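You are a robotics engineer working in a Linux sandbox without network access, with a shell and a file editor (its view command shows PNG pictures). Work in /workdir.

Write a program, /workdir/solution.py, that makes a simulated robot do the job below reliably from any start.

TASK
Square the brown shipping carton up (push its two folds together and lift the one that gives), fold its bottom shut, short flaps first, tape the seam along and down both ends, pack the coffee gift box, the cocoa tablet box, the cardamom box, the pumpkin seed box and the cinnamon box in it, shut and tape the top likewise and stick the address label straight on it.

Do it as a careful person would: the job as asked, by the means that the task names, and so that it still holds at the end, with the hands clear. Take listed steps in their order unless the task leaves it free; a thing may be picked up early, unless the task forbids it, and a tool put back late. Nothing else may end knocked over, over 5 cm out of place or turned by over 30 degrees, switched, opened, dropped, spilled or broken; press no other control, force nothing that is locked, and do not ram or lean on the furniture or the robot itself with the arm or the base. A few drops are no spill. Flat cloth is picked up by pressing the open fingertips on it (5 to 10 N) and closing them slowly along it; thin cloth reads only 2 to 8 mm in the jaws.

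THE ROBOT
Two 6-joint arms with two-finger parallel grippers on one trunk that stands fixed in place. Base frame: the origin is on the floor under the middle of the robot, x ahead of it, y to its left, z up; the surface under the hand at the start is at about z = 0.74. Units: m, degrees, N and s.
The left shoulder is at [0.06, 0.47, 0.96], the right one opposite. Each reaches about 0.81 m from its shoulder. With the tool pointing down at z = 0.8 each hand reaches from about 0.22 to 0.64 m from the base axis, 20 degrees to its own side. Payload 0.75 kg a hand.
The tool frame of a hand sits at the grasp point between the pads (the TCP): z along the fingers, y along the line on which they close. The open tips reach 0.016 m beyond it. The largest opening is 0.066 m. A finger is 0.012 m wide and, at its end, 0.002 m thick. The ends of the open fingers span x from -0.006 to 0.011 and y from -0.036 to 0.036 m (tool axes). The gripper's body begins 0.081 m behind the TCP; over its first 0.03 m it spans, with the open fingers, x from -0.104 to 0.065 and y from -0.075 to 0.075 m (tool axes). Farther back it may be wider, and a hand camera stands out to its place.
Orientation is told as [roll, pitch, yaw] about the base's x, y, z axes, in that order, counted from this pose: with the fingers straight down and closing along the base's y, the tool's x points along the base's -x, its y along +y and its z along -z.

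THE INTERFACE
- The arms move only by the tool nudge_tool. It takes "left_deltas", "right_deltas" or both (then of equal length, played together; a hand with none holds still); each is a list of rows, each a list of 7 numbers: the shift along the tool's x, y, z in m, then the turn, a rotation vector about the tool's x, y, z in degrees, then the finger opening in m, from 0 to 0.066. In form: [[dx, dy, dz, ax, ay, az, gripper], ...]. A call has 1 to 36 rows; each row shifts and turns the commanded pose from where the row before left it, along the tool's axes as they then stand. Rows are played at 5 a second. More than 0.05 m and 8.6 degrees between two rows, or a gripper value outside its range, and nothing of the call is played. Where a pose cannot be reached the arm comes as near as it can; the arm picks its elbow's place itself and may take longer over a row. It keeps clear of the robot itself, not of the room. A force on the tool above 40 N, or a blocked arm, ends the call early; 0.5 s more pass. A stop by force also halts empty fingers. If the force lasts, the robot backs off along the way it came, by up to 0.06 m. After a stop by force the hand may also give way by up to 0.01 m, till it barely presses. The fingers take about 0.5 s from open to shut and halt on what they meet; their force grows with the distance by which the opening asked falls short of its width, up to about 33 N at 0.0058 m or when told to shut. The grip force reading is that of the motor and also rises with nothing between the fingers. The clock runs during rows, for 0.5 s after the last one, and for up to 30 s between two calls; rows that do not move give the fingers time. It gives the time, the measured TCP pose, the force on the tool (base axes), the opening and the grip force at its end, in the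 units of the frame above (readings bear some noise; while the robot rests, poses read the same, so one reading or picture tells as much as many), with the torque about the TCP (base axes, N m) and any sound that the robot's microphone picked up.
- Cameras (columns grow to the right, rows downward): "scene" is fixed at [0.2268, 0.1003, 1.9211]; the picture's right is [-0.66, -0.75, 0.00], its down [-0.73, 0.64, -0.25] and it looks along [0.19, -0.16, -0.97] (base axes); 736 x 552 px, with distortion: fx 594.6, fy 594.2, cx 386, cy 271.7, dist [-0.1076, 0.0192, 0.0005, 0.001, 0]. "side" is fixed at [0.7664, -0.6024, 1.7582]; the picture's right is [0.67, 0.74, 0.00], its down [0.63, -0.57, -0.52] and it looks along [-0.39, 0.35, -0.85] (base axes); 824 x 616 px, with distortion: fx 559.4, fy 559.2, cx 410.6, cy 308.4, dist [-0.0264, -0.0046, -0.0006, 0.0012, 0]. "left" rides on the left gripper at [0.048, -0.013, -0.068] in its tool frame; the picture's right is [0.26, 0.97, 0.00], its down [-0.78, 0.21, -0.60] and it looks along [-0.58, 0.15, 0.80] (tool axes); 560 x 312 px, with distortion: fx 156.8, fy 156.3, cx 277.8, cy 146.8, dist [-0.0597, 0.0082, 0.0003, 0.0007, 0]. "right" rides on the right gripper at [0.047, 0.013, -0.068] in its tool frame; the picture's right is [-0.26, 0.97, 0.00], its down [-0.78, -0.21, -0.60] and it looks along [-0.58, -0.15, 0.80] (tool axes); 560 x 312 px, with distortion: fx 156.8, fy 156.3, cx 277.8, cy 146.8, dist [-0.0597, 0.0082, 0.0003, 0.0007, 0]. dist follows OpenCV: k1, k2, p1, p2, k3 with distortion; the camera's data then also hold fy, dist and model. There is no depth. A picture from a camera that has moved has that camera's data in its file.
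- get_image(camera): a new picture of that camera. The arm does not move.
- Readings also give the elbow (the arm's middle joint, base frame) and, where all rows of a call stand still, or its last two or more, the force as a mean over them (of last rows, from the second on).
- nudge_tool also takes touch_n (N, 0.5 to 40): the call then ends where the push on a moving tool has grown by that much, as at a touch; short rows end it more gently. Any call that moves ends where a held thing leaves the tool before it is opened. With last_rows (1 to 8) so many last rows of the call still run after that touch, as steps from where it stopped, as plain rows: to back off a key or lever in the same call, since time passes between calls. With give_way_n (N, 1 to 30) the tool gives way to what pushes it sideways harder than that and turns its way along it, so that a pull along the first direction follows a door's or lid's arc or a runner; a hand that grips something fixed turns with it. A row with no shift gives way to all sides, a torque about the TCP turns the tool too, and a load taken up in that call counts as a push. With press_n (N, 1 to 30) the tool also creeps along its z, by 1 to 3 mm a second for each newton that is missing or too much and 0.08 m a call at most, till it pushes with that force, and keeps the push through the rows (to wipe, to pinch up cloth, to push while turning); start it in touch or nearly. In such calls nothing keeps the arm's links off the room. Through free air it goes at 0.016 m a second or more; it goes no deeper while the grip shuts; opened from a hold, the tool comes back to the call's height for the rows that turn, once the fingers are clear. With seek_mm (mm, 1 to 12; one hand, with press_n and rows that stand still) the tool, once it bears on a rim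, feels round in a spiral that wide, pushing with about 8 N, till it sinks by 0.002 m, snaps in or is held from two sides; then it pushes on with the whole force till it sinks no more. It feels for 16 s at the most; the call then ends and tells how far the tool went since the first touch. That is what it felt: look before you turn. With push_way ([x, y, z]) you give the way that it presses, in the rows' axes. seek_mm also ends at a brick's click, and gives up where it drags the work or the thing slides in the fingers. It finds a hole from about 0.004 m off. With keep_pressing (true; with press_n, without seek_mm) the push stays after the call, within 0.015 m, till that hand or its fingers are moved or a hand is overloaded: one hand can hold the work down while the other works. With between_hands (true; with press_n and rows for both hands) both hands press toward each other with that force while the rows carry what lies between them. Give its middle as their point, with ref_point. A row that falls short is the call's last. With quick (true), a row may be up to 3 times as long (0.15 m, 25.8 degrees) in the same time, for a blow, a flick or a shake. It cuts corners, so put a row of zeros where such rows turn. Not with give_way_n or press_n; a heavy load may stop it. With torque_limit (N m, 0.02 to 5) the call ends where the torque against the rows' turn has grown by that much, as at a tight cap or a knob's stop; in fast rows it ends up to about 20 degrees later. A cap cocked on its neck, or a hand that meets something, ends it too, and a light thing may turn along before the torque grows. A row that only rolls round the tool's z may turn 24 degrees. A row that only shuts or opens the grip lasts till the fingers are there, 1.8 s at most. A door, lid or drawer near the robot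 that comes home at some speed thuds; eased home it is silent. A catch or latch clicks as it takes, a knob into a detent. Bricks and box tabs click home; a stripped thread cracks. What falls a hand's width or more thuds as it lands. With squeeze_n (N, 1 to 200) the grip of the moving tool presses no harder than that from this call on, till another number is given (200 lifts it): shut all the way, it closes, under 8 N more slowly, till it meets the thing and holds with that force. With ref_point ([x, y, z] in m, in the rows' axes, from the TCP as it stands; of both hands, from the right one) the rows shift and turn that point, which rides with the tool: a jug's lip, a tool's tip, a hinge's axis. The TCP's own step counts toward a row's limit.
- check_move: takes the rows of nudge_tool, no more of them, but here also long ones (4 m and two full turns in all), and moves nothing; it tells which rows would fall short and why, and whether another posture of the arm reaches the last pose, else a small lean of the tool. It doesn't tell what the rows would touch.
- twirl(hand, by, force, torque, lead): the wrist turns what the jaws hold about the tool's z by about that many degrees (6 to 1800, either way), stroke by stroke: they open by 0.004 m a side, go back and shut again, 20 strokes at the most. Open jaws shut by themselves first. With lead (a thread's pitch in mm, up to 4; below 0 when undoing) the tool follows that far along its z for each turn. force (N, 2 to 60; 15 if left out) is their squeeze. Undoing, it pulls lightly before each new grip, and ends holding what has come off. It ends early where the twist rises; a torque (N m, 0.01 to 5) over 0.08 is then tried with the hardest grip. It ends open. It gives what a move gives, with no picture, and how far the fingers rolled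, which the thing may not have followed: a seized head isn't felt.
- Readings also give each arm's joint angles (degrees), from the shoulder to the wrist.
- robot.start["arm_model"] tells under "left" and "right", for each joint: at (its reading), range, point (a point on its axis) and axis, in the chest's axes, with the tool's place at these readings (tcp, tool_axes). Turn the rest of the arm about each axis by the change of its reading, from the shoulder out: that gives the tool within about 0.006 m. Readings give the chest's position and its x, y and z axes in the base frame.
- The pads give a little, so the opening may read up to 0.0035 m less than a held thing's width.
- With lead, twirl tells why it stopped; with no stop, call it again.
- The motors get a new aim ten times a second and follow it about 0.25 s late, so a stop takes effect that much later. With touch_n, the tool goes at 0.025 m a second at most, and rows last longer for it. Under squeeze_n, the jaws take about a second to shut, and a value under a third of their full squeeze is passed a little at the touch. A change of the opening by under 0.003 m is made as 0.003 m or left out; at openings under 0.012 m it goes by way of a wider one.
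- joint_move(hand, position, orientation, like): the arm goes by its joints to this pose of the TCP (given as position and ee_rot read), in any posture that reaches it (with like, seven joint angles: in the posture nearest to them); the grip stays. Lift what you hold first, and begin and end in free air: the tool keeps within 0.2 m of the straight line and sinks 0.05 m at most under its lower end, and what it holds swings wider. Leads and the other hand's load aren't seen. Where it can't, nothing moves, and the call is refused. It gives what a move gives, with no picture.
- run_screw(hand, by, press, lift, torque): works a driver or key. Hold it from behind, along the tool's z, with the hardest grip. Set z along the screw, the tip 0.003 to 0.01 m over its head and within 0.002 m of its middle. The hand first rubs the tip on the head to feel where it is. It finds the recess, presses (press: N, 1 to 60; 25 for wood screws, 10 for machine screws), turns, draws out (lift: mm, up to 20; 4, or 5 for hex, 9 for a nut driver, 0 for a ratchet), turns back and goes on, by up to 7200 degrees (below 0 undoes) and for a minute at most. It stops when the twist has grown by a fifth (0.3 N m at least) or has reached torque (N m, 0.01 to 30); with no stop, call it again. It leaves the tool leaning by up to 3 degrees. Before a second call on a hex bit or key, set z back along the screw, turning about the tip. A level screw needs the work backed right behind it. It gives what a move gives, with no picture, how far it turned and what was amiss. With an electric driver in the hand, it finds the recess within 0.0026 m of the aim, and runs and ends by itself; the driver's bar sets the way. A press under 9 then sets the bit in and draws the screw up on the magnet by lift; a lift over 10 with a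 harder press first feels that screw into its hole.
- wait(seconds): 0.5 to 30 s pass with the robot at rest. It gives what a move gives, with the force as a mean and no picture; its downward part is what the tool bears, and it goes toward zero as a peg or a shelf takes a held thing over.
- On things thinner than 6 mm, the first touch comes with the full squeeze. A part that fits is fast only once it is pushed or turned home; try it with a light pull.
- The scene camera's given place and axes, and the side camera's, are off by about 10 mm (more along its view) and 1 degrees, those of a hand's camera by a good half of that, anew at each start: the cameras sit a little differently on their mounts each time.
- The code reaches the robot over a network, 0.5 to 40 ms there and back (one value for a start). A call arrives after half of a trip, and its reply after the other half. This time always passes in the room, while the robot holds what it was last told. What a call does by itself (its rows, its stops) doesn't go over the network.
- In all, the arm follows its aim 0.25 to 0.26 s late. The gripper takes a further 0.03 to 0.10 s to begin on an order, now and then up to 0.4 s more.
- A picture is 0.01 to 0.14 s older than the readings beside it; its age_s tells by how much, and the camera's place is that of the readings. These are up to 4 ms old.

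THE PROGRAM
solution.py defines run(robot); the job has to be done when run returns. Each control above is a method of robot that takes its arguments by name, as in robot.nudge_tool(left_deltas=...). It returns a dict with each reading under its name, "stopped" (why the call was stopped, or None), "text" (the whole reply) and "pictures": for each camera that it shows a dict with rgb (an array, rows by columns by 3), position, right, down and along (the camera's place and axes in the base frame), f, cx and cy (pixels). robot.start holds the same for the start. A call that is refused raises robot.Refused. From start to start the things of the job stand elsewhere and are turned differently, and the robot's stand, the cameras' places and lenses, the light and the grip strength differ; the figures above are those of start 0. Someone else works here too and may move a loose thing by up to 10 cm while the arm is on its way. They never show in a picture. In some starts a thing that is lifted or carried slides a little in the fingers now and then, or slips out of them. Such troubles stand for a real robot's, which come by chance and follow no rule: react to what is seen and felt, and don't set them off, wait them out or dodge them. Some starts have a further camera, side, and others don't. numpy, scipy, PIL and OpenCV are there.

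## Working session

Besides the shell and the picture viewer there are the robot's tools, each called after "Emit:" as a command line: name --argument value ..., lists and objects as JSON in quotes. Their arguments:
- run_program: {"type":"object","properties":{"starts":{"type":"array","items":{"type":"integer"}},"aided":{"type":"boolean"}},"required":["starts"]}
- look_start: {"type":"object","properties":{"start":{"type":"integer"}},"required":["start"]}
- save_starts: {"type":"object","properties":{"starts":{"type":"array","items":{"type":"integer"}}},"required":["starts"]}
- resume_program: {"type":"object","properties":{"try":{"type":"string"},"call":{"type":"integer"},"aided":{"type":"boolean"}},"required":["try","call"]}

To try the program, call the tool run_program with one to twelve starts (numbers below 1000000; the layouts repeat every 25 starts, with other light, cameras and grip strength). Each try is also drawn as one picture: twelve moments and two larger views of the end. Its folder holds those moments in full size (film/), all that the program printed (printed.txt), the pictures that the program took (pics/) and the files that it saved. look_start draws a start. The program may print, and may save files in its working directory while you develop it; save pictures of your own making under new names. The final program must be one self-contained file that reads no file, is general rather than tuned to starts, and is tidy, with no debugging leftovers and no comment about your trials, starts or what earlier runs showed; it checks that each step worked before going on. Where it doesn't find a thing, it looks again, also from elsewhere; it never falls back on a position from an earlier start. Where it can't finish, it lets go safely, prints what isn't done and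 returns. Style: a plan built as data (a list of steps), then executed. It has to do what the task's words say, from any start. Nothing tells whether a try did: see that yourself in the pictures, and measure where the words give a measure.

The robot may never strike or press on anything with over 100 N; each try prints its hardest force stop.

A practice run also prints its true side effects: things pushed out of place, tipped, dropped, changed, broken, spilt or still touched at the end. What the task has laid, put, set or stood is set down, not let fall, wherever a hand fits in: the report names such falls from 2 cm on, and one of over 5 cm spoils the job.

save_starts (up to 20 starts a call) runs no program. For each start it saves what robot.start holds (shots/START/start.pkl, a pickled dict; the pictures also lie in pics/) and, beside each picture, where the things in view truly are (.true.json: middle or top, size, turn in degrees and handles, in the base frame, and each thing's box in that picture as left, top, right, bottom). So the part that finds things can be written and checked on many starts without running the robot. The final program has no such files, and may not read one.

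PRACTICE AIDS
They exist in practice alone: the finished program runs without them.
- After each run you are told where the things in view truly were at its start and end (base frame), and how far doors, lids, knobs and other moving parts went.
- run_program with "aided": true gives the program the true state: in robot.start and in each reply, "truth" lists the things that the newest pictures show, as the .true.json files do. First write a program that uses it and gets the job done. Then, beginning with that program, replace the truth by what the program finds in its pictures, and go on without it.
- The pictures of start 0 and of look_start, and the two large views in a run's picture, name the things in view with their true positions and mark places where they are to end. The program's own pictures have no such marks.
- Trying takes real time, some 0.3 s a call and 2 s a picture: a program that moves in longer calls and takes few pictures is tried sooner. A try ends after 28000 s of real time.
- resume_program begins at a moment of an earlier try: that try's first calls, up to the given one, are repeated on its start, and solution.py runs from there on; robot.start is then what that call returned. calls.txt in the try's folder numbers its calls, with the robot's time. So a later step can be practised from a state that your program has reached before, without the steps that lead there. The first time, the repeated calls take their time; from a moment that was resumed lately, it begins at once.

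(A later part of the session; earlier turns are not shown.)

```bash
cd /workdir && cat src/c_sight.py src/d_things.py
```

```text
# --------------------------------------------------------------------------- pictures

WORK_AREA = grid(np.arange(0.3, 0.72, 0.01), np.arange(-0.65, 0.65, 0.01), [TABLE])


def covers(blocks, eye, rays):
    """Whether each ray from the eye meets any of the blocks."""
    hit = np.zeros(len(rays), bool)
    for centre, inverse in zip(blocks[:, 0], np.linalg.inv(blocks[:, 1:])):
        start, way = ((eye - centre) @ inverse)[:, None], inverse.T @ rays.T + 1e-12
        one, other = (-1 - start) / way, (1 - start) / way
        hit |= np.maximum(np.minimum(one, other).max(0), 0) < np.maximum(one, other).min(0)
    return hit


class View:
    """One picture, its camera, and its colours told relative to the blue of the table."""

    def __init__(self, picture, arm, guesses):
        self.rgb = picture["rgb"].astype(np.float32)
        self.focal = vec(picture["f"], picture.get("fy", picture["f"]))
        self.centre = vec(picture["cx"], picture["cy"])
        self.dist = vec(*picture.get("dist", [0] * 5))
        self.given = Pose(vec(*picture["position"]), np.array([picture["right"], picture["down"], picture["along"]]).T)
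        self.arm, self.guesses = arm, guesses
        if arm:
            self.told, self.q, self.gap = arm.told, arm.q, arm.gap
            self.given = Pose((self.given.p - arm.told.p) @ arm.told.R, arm.told.R.T @ self.given.R)
        self.state = self.tool = self.eye = self.axes = self.colours = None
        self.shades = {}
        self.place()

    def place(self):
        """Put the camera where the guesses have it: the first moves it on its mount, the last with its hand."""
        state = np.concatenate([guess.value for guess in self.guesses])
        if not np.array_equal(state, self.state):
            self.state, self.eye, self.axes = state, self.given.p + state[:3], rotation(state[3:6]) @ self.given.R
            if self.arm:
                p, R, _ = self.arm.corrected(self.told, self.q)
                self.tool = Pose(p + state[-6:-3], rotation(state[-3:]) @ R)
                self.eye, self.axes = self.tool.p + self.tool.R @ self.eye, self.tool.R @ self.axes

    def project(self, points):
        local = (points - self.eye) @ self.axes
        x, y = np.clip(local[..., :2] / np.maximum(local[..., 2:], 1e-3), -3.5, 3.5).T
        k1, k2, p1, p2, k3 = self.dist
        r = x * x + y * y
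        radial = 1 + r * (k1 + r * (k2 + r * k3))
        return np.array([x * radial + 2 * p1 * x * y + p2 * (r + 2 * x * x),
                         y * radial + p1 * (r + 2 * y * y) + 2 * p2 * x * y]).T * self.focal + self.centre

    def rays(self, pixels):
        ideal = ((np.asarray(pixels, float) - self.centre) / self.focal).reshape(-1, 1, 2)
        plain = cv2.undistortPointsIter(ideal, np.eye(3), self.dist, None, None, (cv2.TERM_CRITERIA_COUNT, 20, 0))
        return np.insert(plain[:, 0], 2, 1, axis=1) @ self.axes.T

    def sample(self, image, pixels):
        """The image's values at pixels, given as an array of rows of points."""
        return np.concatenate([cv2.remap(image, np.float32(pixels[at:at + 30000]), None, cv2.INTER_LINEAR)
                               for at in range(0, len(pixels), 30000)])

    def hide(self, blocks):
        """Note which pixels the blocks stand before."""
        height, width = self.rgb.shape[:2]
        pixels = grid(np.arange(2, height, 4), np.arange(2, width, 4))[:, ::-1]
        covered = covers(blocks, self.eye, self.rays(pixels)).reshape(len(range(2, height, 4)), -1)
        clear = cv2.resize(np.float32(~covered), (width, height))
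        clear[[0, -1]] = clear[:, [0, -1]] = 0
        self.shades["clear"] = cv2.erode(np.float32(clear > 0.5), np.ones((7, 7)))

    def shows(self, points):
        ahead = (points - self.eye) @ self.axes[:, 2] > 0.02
        return ahead & (self.sample(self.shades["clear"], self.project(points)[:, None])[:, 0] > 0.5)

    def balance(self, table=None):
        """Tell each pixel's log red and log blue over green and its light relative to the table's; returns these."""
        logs = np.log(cv2.GaussianBlur(self.rgb, (0, 0), 0.7) + 8)
        colours = np.dstack([logs[..., 0] - logs[..., 1], logs[..., 2] - logs[..., 1], logs.mean(2)])
        shown = WORK_AREA[self.shows(WORK_AREA)]
        if len(shown) > 100:
            seen = self.sample(colours, self.project(shown)[:, None])[:, 0]
            seen = seen[seen[:, 2] > np.percentile(seen[:, 2], 90) - 0.8]
            blueness = seen[:, 1] - seen[:, 0]
            if table is None:
                table = np.median(seen[blueness > np.percentile(blueness, 85) - 0.15], axis=0)
            alike = seen[np.linalg.norm(seen[:, :2] - table[:2], axis=1) < 0.12]
            if len(alike) > 30:
                table = vec(*table[:2], np.median(alike[:, 2]))
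        self.colours = np.float32(colours - table)
        return table

    def shade(self, name):
        """How much each pixel is of the named colour, from 0 to 1."""
        if name not in self.shades:
            self.shades[name] = 1 - self.shade(name[4:]) if name.startswith("not ") \
                else np.float32(COLOURS[name](*self.colours.transpose(2, 0, 1)))
        return self.shades[name]


COLOURS = {
    "table": lambda red, blue, light: (ramp(np.abs(red - blue + 0.04 + 0.05 * light), 0.2, 0.13) * ramp(np.abs(red + blue), 0.17, 0.09)
                                       * ramp(light, -1.4, -1.1)),
    "card": lambda red, blue, light: (ramp(red - blue, 0.3, 0.45) * ramp(red - blue, 1.6, 1.35) * ramp(red, -0.05, 0.05)
                                      * ramp(blue + 0.6 * red, 0.05, -0.05) * ramp(light, -1.5, -1.2)),
    "red": lambda red, blue, light: ramp(red + 0.6 * blue, 0.35, 0.55),
    "dark": lambda red, blue, light: ramp(light, -0.55, -0.85),
    "white": lambda red, blue, light: ramp(light, -0.25, 0.05) * ramp(red - blue, 0.06, 0.12) * ramp(red - blue, 0.62, 0.5),
}


class Shape(Guess):
    """A thing made of blocks, which follow from some numbers; the first three are x, y and yaw."""

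    def __init__(self, build, colours, value, spread):
        super().__init__(value, spread)
        self.build, self.colours, self.built = build, colours, (None, None)

    @property
    def blocks(self):
        if self.built[0] != tuple(self.value):
            self.built = tuple(self.value), self.build(*self.value)
        return self.built[1]

    @property
    def centre(self):
        return flat(self.value)

    @property
    def yaw(self):
        return self.value[2]

    def outline(self, view, spacing=0.008):
        """A function that gives points along its outline in the view; their tangents, and the way outward."""
        blocks, index, local, along = self.blocks, [], [], []
        for number, lengths in enumerate(np.linalg.norm(blocks[:, 1:], axis=2)):
            for axis, count in enumerate((2 * lengths / spacing).astype(int)):
                for corner in ((1, 1), (1, -1), (-1, 1), (-1, -1)):
                    local += [(1, *corner[:axis], (2 * k + 1) / count - 1, *corner[axis:]) for k in range(count)]
                index += [number] * 4 * count
                along += [axis + 1] * 4 * count
        index, local = np.array(index), np.array(local)
        points, tangents = np.einsum("nk,nkd->nd", local, blocks[index]), blocks[index, along]
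        rays = points - view.eye
        aside = np.cross(rays, tangents)
        aside /= np.linalg.norm(aside, axis=1)[:, None]
        hair = aside * np.linalg.norm(rays, axis=1)[:, None] * 0.4 / view.focal[0]
        this, that = covers(blocks, view.eye, rays + hair), covers(blocks, view.eye, rays - hair)
        keep = (this != that) & view.shows(points)
        index, local = index[keep], local[keep]
        return (lambda: np.einsum("nk,nkd->nd", local, self.blocks[index]), tangents[keep],
                np.where(this[:, None], -aside, aside)[keep])


class Fingers:
    """The outline of the open fingers in their own hand's camera, the nearer finger first."""
    colours = ("dark", "not dark")
    CORNERS = np.array([[(0.0143, 0.0415, -0.009), (0.0084, 0.0325, TIP), (-0.0028, 0.033, TIP), (-0.017, 0.0368, -0.024)],
                        [(0.0155, -0.0352, -0.009), (0.008, -0.0325, TIP), (-0.0024, -0.033, TIP), (-0.0016, -0.0267, -0.024)]])

    def outline(self, view):
        corners, steps = self.CORNERS * (1, view.arm.sign, 1), np.r_[0:0.9:12j, 1.25:1.75:4j, 2.08:2.99:14j]
        tangents = np.diff(corners, axis=1)[:, steps.astype(int)]
        points = corners[:, steps.astype(int)] + tangents * (steps % 1)[:, None]
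        outward = points - corners.mean(1, keepdims=True)
        return (lambda: view.tool.p + points.reshape(-1, 3) @ view.tool.R.T,
                tangents.reshape(-1, 3) @ view.tool.R.T, outward.reshape(-1, 3) @ view.tool.R.T)


class Sighting:
    """The places where a view shows the edges of a shape, looked for within reach pixels of its outline."""

    def __init__(self, view, shape, reach):
        view.place()
        self.view, self.shape = view, shape
        self.points, tangents, outward = shape.outline(view)
        self.found = np.zeros(len(tangents), bool)
        self.normals = self.places = np.zeros((0, 2))
        if len(tangents):
            pixels, ahead, beside = (view.project(self.points() + 0.002 * way) for way in (0, tangents, outward))
            normals = (ahead - pixels)[:, ::-1] * (1, -1)
            normals *= (np.sign((normals * (beside - pixels)).sum(1)) / (np.linalg.norm(normals, axis=1) + 1e-12))[:, None]
            self.look_along(pixels, normals, reach)

    def look_along(self, pixels, normals, reach):
        view, offsets = self.view, np.arange(-reach - 5, reach + 5.1, 0.5)
        lines = pixels[:, None] + offsets[:, None] * normals[:, None]
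        inside, outside = (ndimage.uniform_filter1d(view.sample(view.shade(name), lines), 5, axis=1)
                           for name in self.shape.colours)
        merit = inside[:, 5:-15] * outside[:, 16:-4] * (1 - 0.5 * outside[:, 5:-15])
        best = np.argmax(merit * (1 - 0.25 * np.abs(offsets[10:-10]) / reach)
                         + 0.1 * (outside[:, 12:-8] - outside[:, 8:-12]), axis=1)
        places = pixels + offsets[best + 10, None] * normals
        for _ in range(2):
            profile = view.sample(view.rgb, places[:, None] + np.arange(-3, 3.1, 0.5)[:, None] * normals[:, None])
            profile -= profile[:, -2:].mean(1, keepdims=True)
            contrast = profile[:, :2].mean(1)
            share = np.einsum("nkc,nc->nk", profile, contrast) / ((contrast ** 2).sum(1)[:, None] + 1)
            places += (0.5 * np.clip(share, 0, 1).sum(1, keepdims=True) - 3.25) * normals
        self.found = (merit[np.arange(len(best)), best] > 0.45) & (np.linalg.norm(contrast, axis=1) > 12)
        self.normals, self.places = normals[self.found], places[self.found]

    def misses(self):
        """By how many pixels the outline lies outside the edges found for it."""
        self.view.place()
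        return ((self.view.project(self.points()[self.found]) - self.places) * self.normals).sum(1)


def fit(pairs, guesses, reaches):
    """Adjust the guesses till, for each pair of view and shape, the outline lies on the edges; returns the sightings."""
    columns = [(guess, k) for guess in guesses for k in np.flatnonzero(guess.spread)]
    spread = vec(*(guess.spread[k] for guess, k in columns))
    for reach in reaches:
        sightings = [Sighting(view, shape, reach) for view, shape in pairs]
        for scale in (reach / 3, reach / 6):
            misses = [sighting.misses() for sighting in sightings]
            slopes = [np.zeros((len(part), len(columns))) for part in misses]
            for column, (guess, k) in enumerate(columns):
                guess.value[k] += 0.01 * guess.spread[k]
                for sighting, part, slope in zip(sightings, misses, slopes):
                    if len(part) and (guess is sighting.shape or guess in sighting.view.guesses):
                        slope[:, column] = (sighting.misses() - part) / 0.01
                guess.value[k] -= 0.01 * guess.spread[k]
            misses, slopes = np.concatenate(misses), np.vstack(slopes)
            drift, step = vec(*(guess.value[k] - guess.prior[k] for guess, k in columns)) / spread, 0 * spread
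            for _ in range(5):
                weighted = slopes.T / (1 + ((misses + slopes @ step) / max(scale, 0.5)) ** 2) / max(reach / 4, 1) ** 2
                step = -np.linalg.solve(weighted @ slopes + np.eye(len(columns)), weighted @ misses + drift)
            for (guess, k), change in zip(columns, step * spread):
                guess.value[k] += change
    return sightings


def match(sightings):
    """The share of the outline in sight that lies on edges."""
    return sum((np.abs(s.misses()) < 1.2).sum() for s in sightings) / (sum(len(s.found) for s in sightings) + 4)


def laid(points, places):
    """For each place (x, y, yaw) the points turned and shifted to it."""
    spots = (points[:, 0] + 1j * points[:, 1]) * np.exp(1j * np.radians(places[:, 2:])) + places[:, :1] + 1j * places[:, 1:2]
    return np.dstack([spots.real, spots.imag, np.broadcast_to(points[:, 2], spots.shape)])


def evidence(view, name, points):
    """How much the view has the colour at rows of points, on average for each row; hidden points count as a third."""
    clear = view.shades["clear"]
    return view.sample(view.shade(name) * clear + (1 - clear) / 3 - 1 / 3, view.project(points)).mean(1) + 1 / 3


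def likelihoods(view, shape, places, grain):
    """For each place, how well the colours on both sides of the shape's outline suit its standing there."""
    shown, view.shades["clear"] = view.shades["clear"], np.ones_like(view.shades["clear"])
    points, _, outward = shape.outline(view)
    view.shades["clear"] = shown
    every = max(len(outward) // 40, 1)
    return sum(evidence(view, name, laid(((points() + way * grain * outward - shape.centre) @ rot_z(shape.yaw))[::every], places))
               for name, way in zip(shape.colours, (-1, 1))) / 2


class Eyes:
    """Takes pictures and keeps what is known of the cameras."""

    def __init__(self, rig):
        self.rig = rig
        self.scene = Guess([0] * 6, [0.008, 0.008, 0.012, 0.7, 0.7, 0.7])
        self.tables = {}  # the table's colour in each camera

    def look(self, camera="scene"):
        return self.view(camera, self.rig.call("get_image", camera=camera)["pictures"][camera])

    def view(self, camera, picture):
        own = self.rig.arms.get(camera)
        slack = Guess([0] * 6, [0.0007] * 3 + [0.12] * 3)
        view = View(picture, own, [own.mount, own.offsets, own.seat, slack] if own else [self.scene])
        view.hide(np.vstack([arm.blocks(arm.q, arm.gap)[np.r_[:6, 11] if arm is own else slice(None)]
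                             for arm in self.rig.arms.values()]))
        self.tables[camera] = view.balance(self.tables.get(camera))
        return view


# --------------------------------------------------------------------------- the things of the job

LENGTH, WIDTH, FLAP, SHEET = 0.24, 0.17, 0.085, 0.0035  # the carton
LONG_HINGE, SHORT_HINGE = 0.051, 0.047  # from the middle of its walls
ON_FLAPS, ON_BOTTOM = TABLE + LONG_HINGE + FLAP, TABLE + LONG_HINGE + SHEET / 2  # levels of that middle
Box = namedtuple("Box", "size colour")  # the colour is the mean of its top
BOXES = {"coffee gift box": Box((0.1, 0.054, 0.04), (-0.1, -0.33, -0.08)),
         "cardamom box": Box((0.07, 0.046, 0.03), (-0.18, -0.16, 0.07)),
         "pumpkin seed box": Box((0.075, 0.048, 0.032), (0.12, -0.47, 0.28)),
         "cinnamon box": Box((0.09, 0.04, 0.028), (0.42, -0.42, 0.11)),
         "cocoa tablet box": Box((0.095, 0.052, 0.036), (0.37, -0.3, -0.17))}
LOOSE = (0.03, 0.03, 10)  # how far a thing may be off the place where it is looked for


def carton_blocks(opening, bottom_flaps=(0,) * 4, top_flaps=(0,) * 4):
    """Walls and flaps about the front wall's middle: x toward the top, y along that wall and z toward the back wall."""
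    side = vec(0, -cos(opening), sin(opening))
    walls = ((0 * Y, Y, LENGTH, LONG_HINGE), (WIDTH * side, -Y, LENGTH, LONG_HINGE),
             ((WIDTH * side - LENGTH * Y) / 2, -side, WIDTH, SHORT_HINGE),
             ((WIDTH * side + LENGTH * Y) / 2, side, WIDTH, SHORT_HINGE))
    blocks = []
    for (middle, along, length, hinge), *angles in zip(walls, bottom_flaps, top_flaps):
        inward = vec(0, -along[2], along[1])
        blocks.append([middle, hinge * X, length / 2 * along, SHEET / 2 * inward])
        for way, angle in zip((-X, X), angles):
            out, face = way * cos(angle) + inward * sin(angle), inward * cos(angle) - way * sin(angle)
            blocks.append([middle + hinge * way + FLAP / 2 * out, FLAP / 2 * out, (length / 2 - 0.002) * along,
                           SHEET / 2 * face])
    return np.array(blocks)


def lying_carton(x, y, yaw, opening):
    return placed(carton_blocks(opening), vec(x, y, TABLE + SHEET / 2), rot_z(yaw))


def standing_carton(level, x, y, yaw, opening, *upper_flaps):
    """The carton with the middle of its walls at that level."""
    along, across = heading(yaw), heading(yaw - 90)
    front = vec(x, y, level) - WIDTH / 2 * heading(yaw + opening - 180)
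    return placed(carton_blocks(opening, upper_flaps, (0 if level == ON_FLAPS else 90,) * 4), front,
                  np.column_stack([-Z, along, across]))


class Site(namedtuple("Site", "centre yaw level opening", defaults=(90,))):
    """Where the carton stands; 'along' runs with its seam and 'across' toward its back wall."""
    along = property(lambda self: heading(self.yaw))
    across = property(lambda self: heading(self.yaw + self.opening - 180))

    def at(self, along, across, up):
        return self.centre + along * self.along + across * self.across + (self.level + up) * Z

    def shape(self, flaps, doubt=(0.02, 0.02, 6, 3, 4, 4, 4, 4)):
        """The carton there, with its upper flaps (front, back, right, left) folded in by these angles."""
        return Shape(partial(standing_carton, self.level), ("card", "not card"),
                     (*self.centre[:2], self.yaw, self.opening, *flaps), doubt)


def clearance(blocks, obstacles):
    """How far apart two sets of blocks are when seen from above; negative if they overlap."""
    ways = np.array([heading(yaw) for yaw in range(0, 360, 10)]).T
    own, *others = (((part[:, 0] @ ways) + np.abs(part[:, 1:] @ ways).sum(1)).max(0) for part in (blocks, *obstacles))
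    return min((-(own + np.roll(other, 18)).min() for other in others), default=1)


def disc_blocks(centre, radius, half_height):
    return [block(centre, rot_z(turn), (radius * cos(11.25), radius * sin(11.25), half_height))
            for turn in np.arange(0, 180, 22.5)]


# The tape gun about the middle of its handle: x toward the roller, z along the roll's axis.
GUN_REDS = np.array([span((-0.062, -0.01, -0.0135), (0.062, 0.01, 0.0135)), *disc_blocks(vec(0.1245, 0.024, 0.023), 0.0385, 0.001)])
GUN_BULK = np.array([GUN_REDS[0], span((0.07, -0.028, -0.029), (0.178, 0.076, 0.029)), span((0.178, -0.04, -0.029), (0.242, 0.01, 0.029))])
GUN_LEVEL = TABLE + 0.029


def lying_gun(x, y, yaw, blocks=GUN_REDS):
    return placed(blocks, vec(x, y, GUN_LEVEL), rot_z(yaw))


def lying_box(size, x, y, yaw):
    return block(vec(x, y, TABLE + size[2] / 2), rot_z(yaw), vec(*size) / 2)[None]


def lying_label(x, y, yaw):
    return block(vec(x, y, 0.815), rot_z(yaw), (0.057, 0.038, 0.0002))[None]


def standing_feeder(x, y, yaw):
    return placed([span((-0.085, -0.06, 0), (0.033, 0.06, 0.075))], vec(x, y, TABLE), rot_z(yaw))


def put(shape, place):
    shape.value[:len(place)] = shape.prior[:len(place)] = place


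def search(view, shape, spots, yaws, grain, colour=None):
    """Put the shape at that one of the spots and yaws which suits the view best, and fit it there."""
    if len(spots):
        places = np.c_[np.repeat(spots[:, :2], len(yaws), axis=0), np.tile(yaws, len(spots))]
        scores = likelihoods(view, shape, places, grain)
        if colour:
            top = shape.blocks[0]
            face = grid(*[np.linspace(-0.85, 0.85, 9)] * 2) @ top[1:3] @ rot_z(shape.yaw) + (top[0, 2] + top[3, 2]) * Z
            mean = view.sample(view.colours, view.project(laid(face, places))).mean(1)
            scores -= 0.02 * np.minimum((((mean - colour) / (0.07, 0.07, 0.2)) ** 2).sum(1), 40)
        put(shape, places[np.argmax(scores)])
    return match(fit([(view, shape)], [shape], (8, 4, 3)))


def spots_of(view, colour, z, taken, near_edge, step=0.008):
    """Points at the height z over the table, round which the view has the colour and none of the blocks taken."""
    spots = grid(np.arange(near_edge + 0.01, 0.78, step), np.arange(-0.7, 0.7, step), [z])
    spots = spots[evidence(view, colour, spots[:, None] + grid([-0.007, 0, 0.007], [-0.007, 0, 0.007], [0])) > 0.7]
    spots = spots[evidence(view, "table", spots[:, None] + [0.1 * heading(yaw) for yaw in range(0, 360, 20)]) > 0.25]
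    return spots[~covers(np.vstack(taken), view.eye, spots - view.eye)]


def table_edge(view):
    """The x at which the table begins."""
    xs = np.arange(0.4, 0.18, -0.002)
    blue = view.sample(view.shade("table"), view.project(grid(xs, np.arange(-0.55, 0.55, 0.02), [TABLE]).reshape(len(xs), -1, 3)))
    return xs[np.argmax(np.append(blue.mean(1)[:-1] < 0.15, True))]
```

```bash
cd /workdir && cat src/e_job.py src/f_square.py src/g_fold.py src/z_plan.py
```

```text
# --------------------------------------------------------------------------- the job and its survey

SURVEY = ((0, 35, 75, 55, 80, 115), (-5, 10, 120, 65, 80, -30), (50, 45, 45, 0, 95, 15),
          (45, 0, 130, 25, 10, -20), (80, 55, 30, -45, 105, -100), (80, 5, 125, -65, 55, -75))
FOUND = 0.55  # this share of a thing's outline has to match


class Job:
    """The robot and what is known of the things."""

    def __init__(self, robot):
        self.rig = Rig(robot)
        self.eyes = Eyes(self.rig)
        self.near_edge = None
        self.site = None  # of the carton, once it stands
        self.carton = Shape(lying_carton, ("card", "table"), (0.45, 0, 0, 2), LOOSE + (0,))
        self.loose = {"tape gun": Shape(lying_gun, ("red", "not red"), (0.45, 0, 0), LOOSE),
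                      "address label": Shape(lying_label, ("white", "not white"), (0.45, 0, 0), LOOSE),
                      **{name: Shape(partial(lying_box, box.size), ("not table", "table"), (0.45, 0, 0), LOOSE)
                         for name, box in BOXES.items()}}  # what lies on the table

    def obstacles(self, names):
        """The blocks that those loose things take up; the label stands for its feeder."""
        bulk = {"address label": standing_feeder, "tape gun": partial(lying_gun, blocks=GUN_BULK)}
        return [bulk.get(name, self.loose[name].build)(*self.loose[name].value) for name in names]

    def room_for(self, site):
        """The nearest site to that one at which the carton is clear of the loose things."""
        blocks, obstacles = site.shape((0,) * 4).blocks, np.vstack(self.obstacles(self.loose))[:, None]
        shift = min(grid(np.arange(-0.03, 0.035, 0.01), np.arange(-0.08, 0.125, 0.01), [0]),
                    key=lambda v: norm(v) - 5 * min(clearance(placed(blocks, v, np.eye(3)), obstacles), 0.015))
        return site._replace(centre=site.centre + shift)

    def inspect(self, expected):
        """Look at the carton from above and from both hands, and fit its expected shape to what they show."""
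        self.rig.swing(*(Pose(vec(0.29, -0.02 - 0.33 * arm.sign, 1.09), rot_z(68 * arm.sign) @ DOWN, OPEN)
                         for arm in self.rig.arms.values()))
        views = [self.eyes.look(camera) for camera in ("scene", *SIDES)]
        near = np.arange(-0.12, 0.125, 0.01)
        search(views[0], expected, grid(near, near) + expected.value[:2], expected.yaw + np.arange(-32, 33, 4), 0.01)
        sightings = fit([(view, expected) for view in views], [expected, *(view.guesses[-1] for view in views[1:])], (10, 5, 3))
        report(self, expected, views, sightings)
        require(match(sightings) > 0.4, "the carton does not look as it should")
        self.carton = expected
        return expected.value

    def inspect_at(self, site, flaps, *doubt):
        """Inspect the standing carton; returns the angles of its upper flaps."""
        x, y, yaw, opening, *flaps = self.inspect(site.shape(flaps, *doubt))
        self.site = Site(vec(x, y, 0), yaw, site.level, opening)
        return vec(*flaps)

    def spot(self, view, name, known):
        """Look for a loose thing all over the table, but where the carton and the known things are; returns its match."""
        shape, taken = self.loose[name], [self.carton.blocks, *self.obstacles(known)]
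        if name in BOXES:
            spots = spots_of(view, "not table", TABLE + BOXES[name].size[2], taken, self.near_edge)
            return search(view, shape, spots, np.arange(0, 180, 12), 0.006, BOXES[name].colour)
        if name == "tape gun":
            return search(view, shape, spots_of(view, "red", 0.78, taken, self.near_edge), np.arange(0, 360, 8), 0.008)
        return search(view, shape, spots_of(view, "white", 0.815, taken, self.near_edge), np.arange(90, 270, 8), 0.006)

    def update(self, view):
        """Follow up the loose things, the clearest first; returns the names of those that the view does not show."""
        before = {name: shape.value.copy() for name, shape in self.loose.items()}
        known = [name for name, shape in self.loose.items() if match(fit([(view, shape)], [shape], (5, 3))) > FOUND]
        for least in (0.8, 0.65, FOUND):
            for name in self.loose:
                if name not in known and self.spot(view, name, known) > least:
                    known.append(name)
        for name, shape in self.loose.items():
            put(shape, shape.value if name in known else before[name])
        return [name for name in self.loose if name not in known]


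def survey(job):
    """Find the things and, from pictures of them in many postures, the faults of the arms and cameras."""
    rig, eyes = job.rig, job.eyes
    for _ in range(3):
        rig.swing(PARKED, PARKED)
        before = eyes.look()
        job.near_edge = table_edge(before)
        spots = grid(np.arange(0.3, 0.62, 0.015), np.arange(-0.2, 0.3, 0.015))
        if search(before, job.carton, spots, np.arange(-44, 45, 4), 0.012) < 0.4:
            continue
        missing = job.update(before)
        views = []
        for side in SIDES:
            for q in SURVEY:
                rig.swing(**{side: Posture(q)})
                views.append(eyes.look(side))
            rig.swing(**{side: PARKED})
        after = eyes.look()
        marks = [job.carton] + [shape for name, shape in job.loose.items() if name not in missing]
        marks = [shape for shape in marks
                 if match([Sighting(after, shape, 3)]) > 0.8 * match([Sighting(before, shape, 3)])]
        if job.carton in marks and calibrate(job, views, after, marks):
            job.near_edge = table_edge(after)
            job.update(after)
            return
    raise Trouble("the flat carton is not to be seen clearly")


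def calibrate(job, views, scene, marks):
    arms, fingers = job.rig.arms.values(), [(view, Fingers()) for view in views]
    fit(fingers, [arm.mount for arm in arms], (22, 12, 5))
    guesses = [job.eyes.scene, *marks, *(guess for arm in arms for guess in (arm.offsets, arm.seat))]
    fit([(view, job.carton) for view in views] + [(scene, shape) for shape in marks], guesses, (36, 20, 10))
    guesses += [arm.mount for arm in arms] + [view.guesses[-1] for view in views]
    sightings = fit([(view, shape) for view in views + [scene] for shape in marks] + fingers, guesses, (6, 3))
    return all(match([s for s in sightings if s.view.arm is arm and s.shape is job.carton]) > 0.5 for arm in arms)


# --------------------------------------------------------------------------- squaring the carton up

def open_carton(job):
    """Push the folds of the flat carton together and lift the right one, so that the creases give."""
    rig = job.rig
    rig.swing(PARKED, PARKED)
    origin, axes = job.carton.centre, rot_z(job.carton.yaw)
    shift = np.clip(origin[1] + 0.06, 0.02, 0.15)  # lets both hands reach when the walls stand
    outward = max(0.335 - (origin + axes @ vec(-0.1, -0.076, 0))[0], 0)  # leaves room for a hand at the near flaps

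    def hand(way, y, z, lean, x):
        return tips_at(origin + axes @ vec(x - 0.015, way * y, TABLE + z),
                       axes @ aim(vec(0, -way * sin(lean), -cos(lean)), x=way * Y), 0.04)

    def at_folds(out, left_z, right_z, lean=15):
        return hand(1, LENGTH / 2 + out, left_z, lean, 0), hand(-1, LENGTH / 2 + WIDTH + out, right_z, 15, 0)

    def opened(angle, x, slack=0):
        slid, share = shift * ramp(angle, 30, 90), ramp(angle, 35, 85)
        return (hand(1, LENGTH / 2 - 0.06 * share * cos(angle) + slack - slid, 0.06 * share * sin(angle), 15 + 13 * share, x),
                hand(-1, LENGTH / 2 + WIDTH * cos(angle) + 0.002 + slid, WIDTH * sin(angle) - 0.02 * share, 15 + 5 * share, x))

    rig.swing(*at_folds(-0.01, 0.12, 0.12, 5))
    rig.move(*at_folds(-0.005, 0.03, 0.035, 5))
    rig.settle()
    rig.follow([at_folds(0, 0.018, 0.022, 5), at_folds(0.017, 0.015, 0.018, 5), at_folds(0.017, -0.002, -0.002, 5),
                at_folds(-0.012, -0.002, 0.001)], step=0.005, rest=3)
    angles('push')
    rig.follow([at_folds(-0.012 - 0.2 * z, -0.002, 0.002 + z) for z in (0.012, 0.024, 0.036, 0.048)], step=0.003)
    angles('lift')
    rig.follow([opened(angle, outward * ramp(angle, 35, 85)) for angle in (25, 35, 45, 55, 65, 75, 85, 92)], step=0.008)
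    angles('top')
    rig.follow([opened(angle, outward, 0.02) for angle in (80, 65, 50, 35)], step=0.012)
    angles('back')
    rig.back_off(0.15)
    *_, opening = job.inspect(Shape(lying_carton, ("card", "table"), (*(origin + outward * axes[:, 0])[:2], job.carton.yaw, 24),
                                    LOOSE + (12,)))
    require(opening > 15, "the carton has stayed flat")


def stand_carton_up(job):
    """Take the carton by its upper bottom flap and stand it on its top flaps."""
    rig, (_, _, yaw, opening) = job.rig, job.carton.value
    origin, axes = job.carton.centre + TABLE * Z, rot_z(yaw)
    site = job.room_for(Site(vec(0.41, -0.04, 0), 105, ON_FLAPS, opening))
    edge, grip = (LONG_HINGE + FLAP) * X, vec(-0.101, -0.095, SHEET + WIDTH * sin(opening))

    def raised(angle, pitch, gap=0):
        return Pose(origin + axes @ (edge + rot_y(angle) @ (grip - edge)), axes @ rot_y(pitch) @ aim(heading(32), y=-Z), gap)

    def carried(angle, lift):
        """The flap gives under the carton's weight, so the fingers turn ahead of it."""
        pose, share = raised(angle, angle + 7), ramp(angle, 24, 80)
        foot, turn = origin + axes @ edge, rot_z((site.yaw - 90 - yaw) * share)
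        shift = site.at(0, -WIDTH / 2, -edge[0]) - foot
        return Pose(foot + shift * share + turn @ (pose.p - foot) + lift * Z, turn @ pose.R, 0)

    ready = backed(raised(0, 45, OPEN), 0.06)
    rig.swing(right=[shifted(ready, 0.08 * Z), ready])
    rig.settle("right")
    rig.move(right=[raised(0, 45, OPEN), raised(8, 40, 0.05), raised(16, 34, 0.03), raised(24, 32)], step=0.012, rest=4)
    angles('pinch %.4f'%rig.right.gap)
    require(0.001 < rig.right.gap < 0.006, "the flap is not between the fingers")
    rig.move(right=[carried(55, 0.02), carried(72, 0.04), carried(90, 0.04)], step=0.015, turn=4, rest=3, by_joints=True)
    angles('hang')
    rig.move(right=carried(90, -0.003), step=0.006)
    angles('up')
    rig.grip(right=0.03)
    angles('down')
    rig.move(right=backed(rig.right.goal, 0.09))
    job.inspect_at(site._replace(opening=28), (0,) * 4, (0.02, 0.02, 6, 8, 4, 4, 4, 4))


def pinching_short_flaps(site, up, gap):
    return [Pose(site.at(way * LENGTH / 2, way * 0.01, up), aim(site.across * sin(tilt) - Z * cos(tilt), x=-site.across), gap)
            for way, tilt in ((1, 12), (-1, 18))]


def pinch_flaps(rig, pinching):
    """Bring both hands down over two standing flaps and close them."""
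    rig.swing(*(backed(pose, 0.07) for pose in pinching(0.113, 0.04)))
    rig.settle()
    rig.move(*pinching(0.113, 0.04), step=0.012)
    rig.grip(left=0, right=0)
    require(all(0.001 < arm.gap < 0.006 for arm in rig.arms.values()), "a flap is not between the fingers")


def set_down(rig, pinching):
    rig.move(*pinching(0.106, 0), step=0.005)
    rig.grip(left=0.03, right=0.03)
    rig.back_off(0.07)


def square_carton(job):
    """Hold the carton by its short flaps and bend it past square, as it springs back."""
    rig = job.rig
    pinch_flaps(rig, partial(pinching_short_flaps, job.site))
    square = job.room_for(Site(vec(0.41, -0.015, 0), 92, ON_FLAPS))
    past = job.room_for(Site(square.centre, 88, ON_FLAPS, 143))
    stages = [vec(*site.centre, site.yaw, site.opening) for site in (job.site, square, past, square)]
    for one, other in zip(stages, stages[1:]):
        rig.follow([pinching_short_flaps(Site(v[:3], v[3], ON_FLAPS, v[4]), 0.128, 0) for v in np.linspace(one, other, 5)],
                   step=0.012, turn=5)
        angles('stage')
    set_down(rig, partial(pinching_short_flaps, square))
    job.inspect_at(square._replace(opening=86), (0,) * 4, (0.02, 0.02, 6, 10, 4, 4, 4, 4))
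    require(abs(job.site.opening - 90) < 12, "the carton is not square")


# --------------------------------------------------------------------------- folding flaps

WORK_SITE = Site(vec(0.42, -0.03, 0), 157, ON_FLAPS)


def on_flap(hinge, outward, angle, radius, off):
    """A point so far off the outer face of a flap that is folded in by that angle."""
    return hinge + radius * (Z * cos(angle) - outward * sin(angle)) + (off + SHEET / 2) * (outward * cos(angle) + Z * sin(angle))


def on_short_flap(site, way, angle, radius, pitch, off=0, across=0, gap=0):
    """Fingertips on the short flap at the left hand's end (way 1) or at the right hand's (way -1)."""
    point = on_flap(site.at(way * LENGTH / 2, across, SHORT_HINGE), way * site.along, angle, radius,
                    off + 0.005 * abs(sin(pitch - angle)))
    return tips_at(point, pointing(yaw_of(-way * site.along), pitch, -1), gap)


def come_down_to(rig, poses, height=0.06):
    rig.swing(*(shifted(pose, height * Z) for pose in poses))
    rig.move(*poses)
    rig.settle()


def fold_bottom_short_flaps(job):
    """Fold both short flaps in, and then far down into the carton so that they stay level."""
    rig, site = job.rig, job.site

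    def astride(angle, off=0):
        """One finger stays outside the front flap and so keeps the carton square."""
        return [on_short_flap(site, way, angle, 0.065, 70, off, -WIDTH / 2, 0.03) for way in (1, -1)]

    def midway(angle, radius, pitch, off=0):
        return [on_short_flap(site, way, angle, radius, pitch, off) for way in (1, -1)]

    come_down_to(rig, astride(0, 0.025))
    rig.follow([astride(angle) for angle in (0, 15, 30, 45, 60, 75, 88)], step=0.006)
    angles('in')
    rig.follow([astride(angle) for angle in (70, 50, 30, 15)], step=0.012)
    rig.back_off(0.07)
    angles('out')
    come_down_to(rig, midway(30, 0.06, 68, 0.012))
    stroke = [midway(*stage) for stage in ((50, 0.06, 72), (70, 0.06, 78), (90, 0.055, 82), (110, 0.05, 86),
                                           (140, 0.045, 92), (160, 0.045, 98), (175, 0.045, 103), (190, 0.045, 104))]
    rig.follow(stroke, step=0.007)
    angles('deep')
    rig.follow(stroke[4::-1], step=0.012)
    rig.back_off(0.08)
    flaps = job.inspect_at(site._replace(opening=90), (0, 0, 90, 90))


def pinching_long_flaps(site, up, gap):
    return [Pose(site.at(way * along, way * WIDTH / 2, up), aim(-Z * cos(tilt) - site.along * sin(tilt), x=way * site.along), gap)
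            for way, along, tilt in ((1, 0.042, 30), (-1, 0.03, 0))]


def turn_carton(job):
    """Turn the carton by its long flaps till its seam lies as the tape gun can run."""
    rig, start, end = job.rig, job.site, job.room_for(WORK_SITE)
    pinch_flaps(rig, partial(pinching_long_flaps, start))
    rig.follow([pinching_long_flaps(Site(v[:3], v[3], ON_FLAPS), 0.129, 0)
                for v in np.linspace((*start.centre, start.yaw), (*end.centre, end.yaw), 6)], step=0.012, turn=5)
    set_down(rig, partial(pinching_long_flaps, end))
    job.inspect_at(end, (0, 0, 90, 90))
    require(abs(job.site.yaw - end.yaw) < 8, "the carton has not turned")


def leaning(site, back, out):
    """The left hand's axes, with its wrist by these angles toward the robot's end of the seam and toward the back wall."""
    return aim(-Z - tan(back) * site.along - tan(out) * site.across, y=site.across)


def on_long_flaps(site, angle, radius=0.062, off=0):
    out = np.interp(angle, (0, 45, 90), (28, 24, 14))
    back, front = (on_flap(site.at(0, way * WIDTH / 2, LONG_HINGE), way * site.across, angle, radius, off + 0.003) for way in (1, -1))
    return tips_at(back, leaning(site, 35, out), 0), tips_at(front, pointing(site.yaw - 90, 82 - out), 0)


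def on_seam(site, up, along=0, across=0, gap=0.05, back=48, out=0):
    """The left fingertips on both sides of the seam."""
    return tips_at(site.at(along, across, LONG_HINGE + up), leaning(site, back, out), gap)


def fold_long_flaps(job):
    """Fold both long flaps down, and leave the left hand holding them."""
    rig, site = job.rig, job.site
    come_down_to(rig, on_long_flaps(site, 0, off=0.018))
    rig.follow([on_long_flaps(site, angle) for angle in (0, 15, 30, 45, 60, 75, 90, 100)], step=0.006)
    angles('long')
    hold_seam(job)


def hold_seam(job):
    rig, site = job.rig, job.site
    aside = tips_at(site.at(-0.035, -0.045, LONG_HINGE - 0.015), pointing(site.yaw - 90, 60), 0)
    rig.move(on_seam(site, -0.015, 0.02, 0.02, 0, 40, 14), aside, step=0.006)
    rig.move(left=on_seam(site, -0.005, 0.03, 0, 0.05, 44, 14), step=0.006, rest=3)
    rig.move(left=on_seam(site, -0.022, 0.03), step=0.006)
    rig.move(right=backed(aside, 0.12), step=0.015)
    rig.move(left=on_seam(site, -0.027), step=0.006)
    log('tips',mm(rig.left.tips-site.at(0,0,LONG_HINGE)))
    require(rig.left.tips[2] < site.level + LONG_HINGE + 0.012, "the long flaps do not lie flat")


# --------------------------------------------------------------------------- the plan

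PLAN = [("survey", survey),
        ("open", open_carton),
        ("stand", stand_carton_up),
        ("square", square_carton),
        ("shorts", fold_bottom_short_flaps),
        ("turn", turn_carton),
        ("longs", fold_long_flaps)]
```

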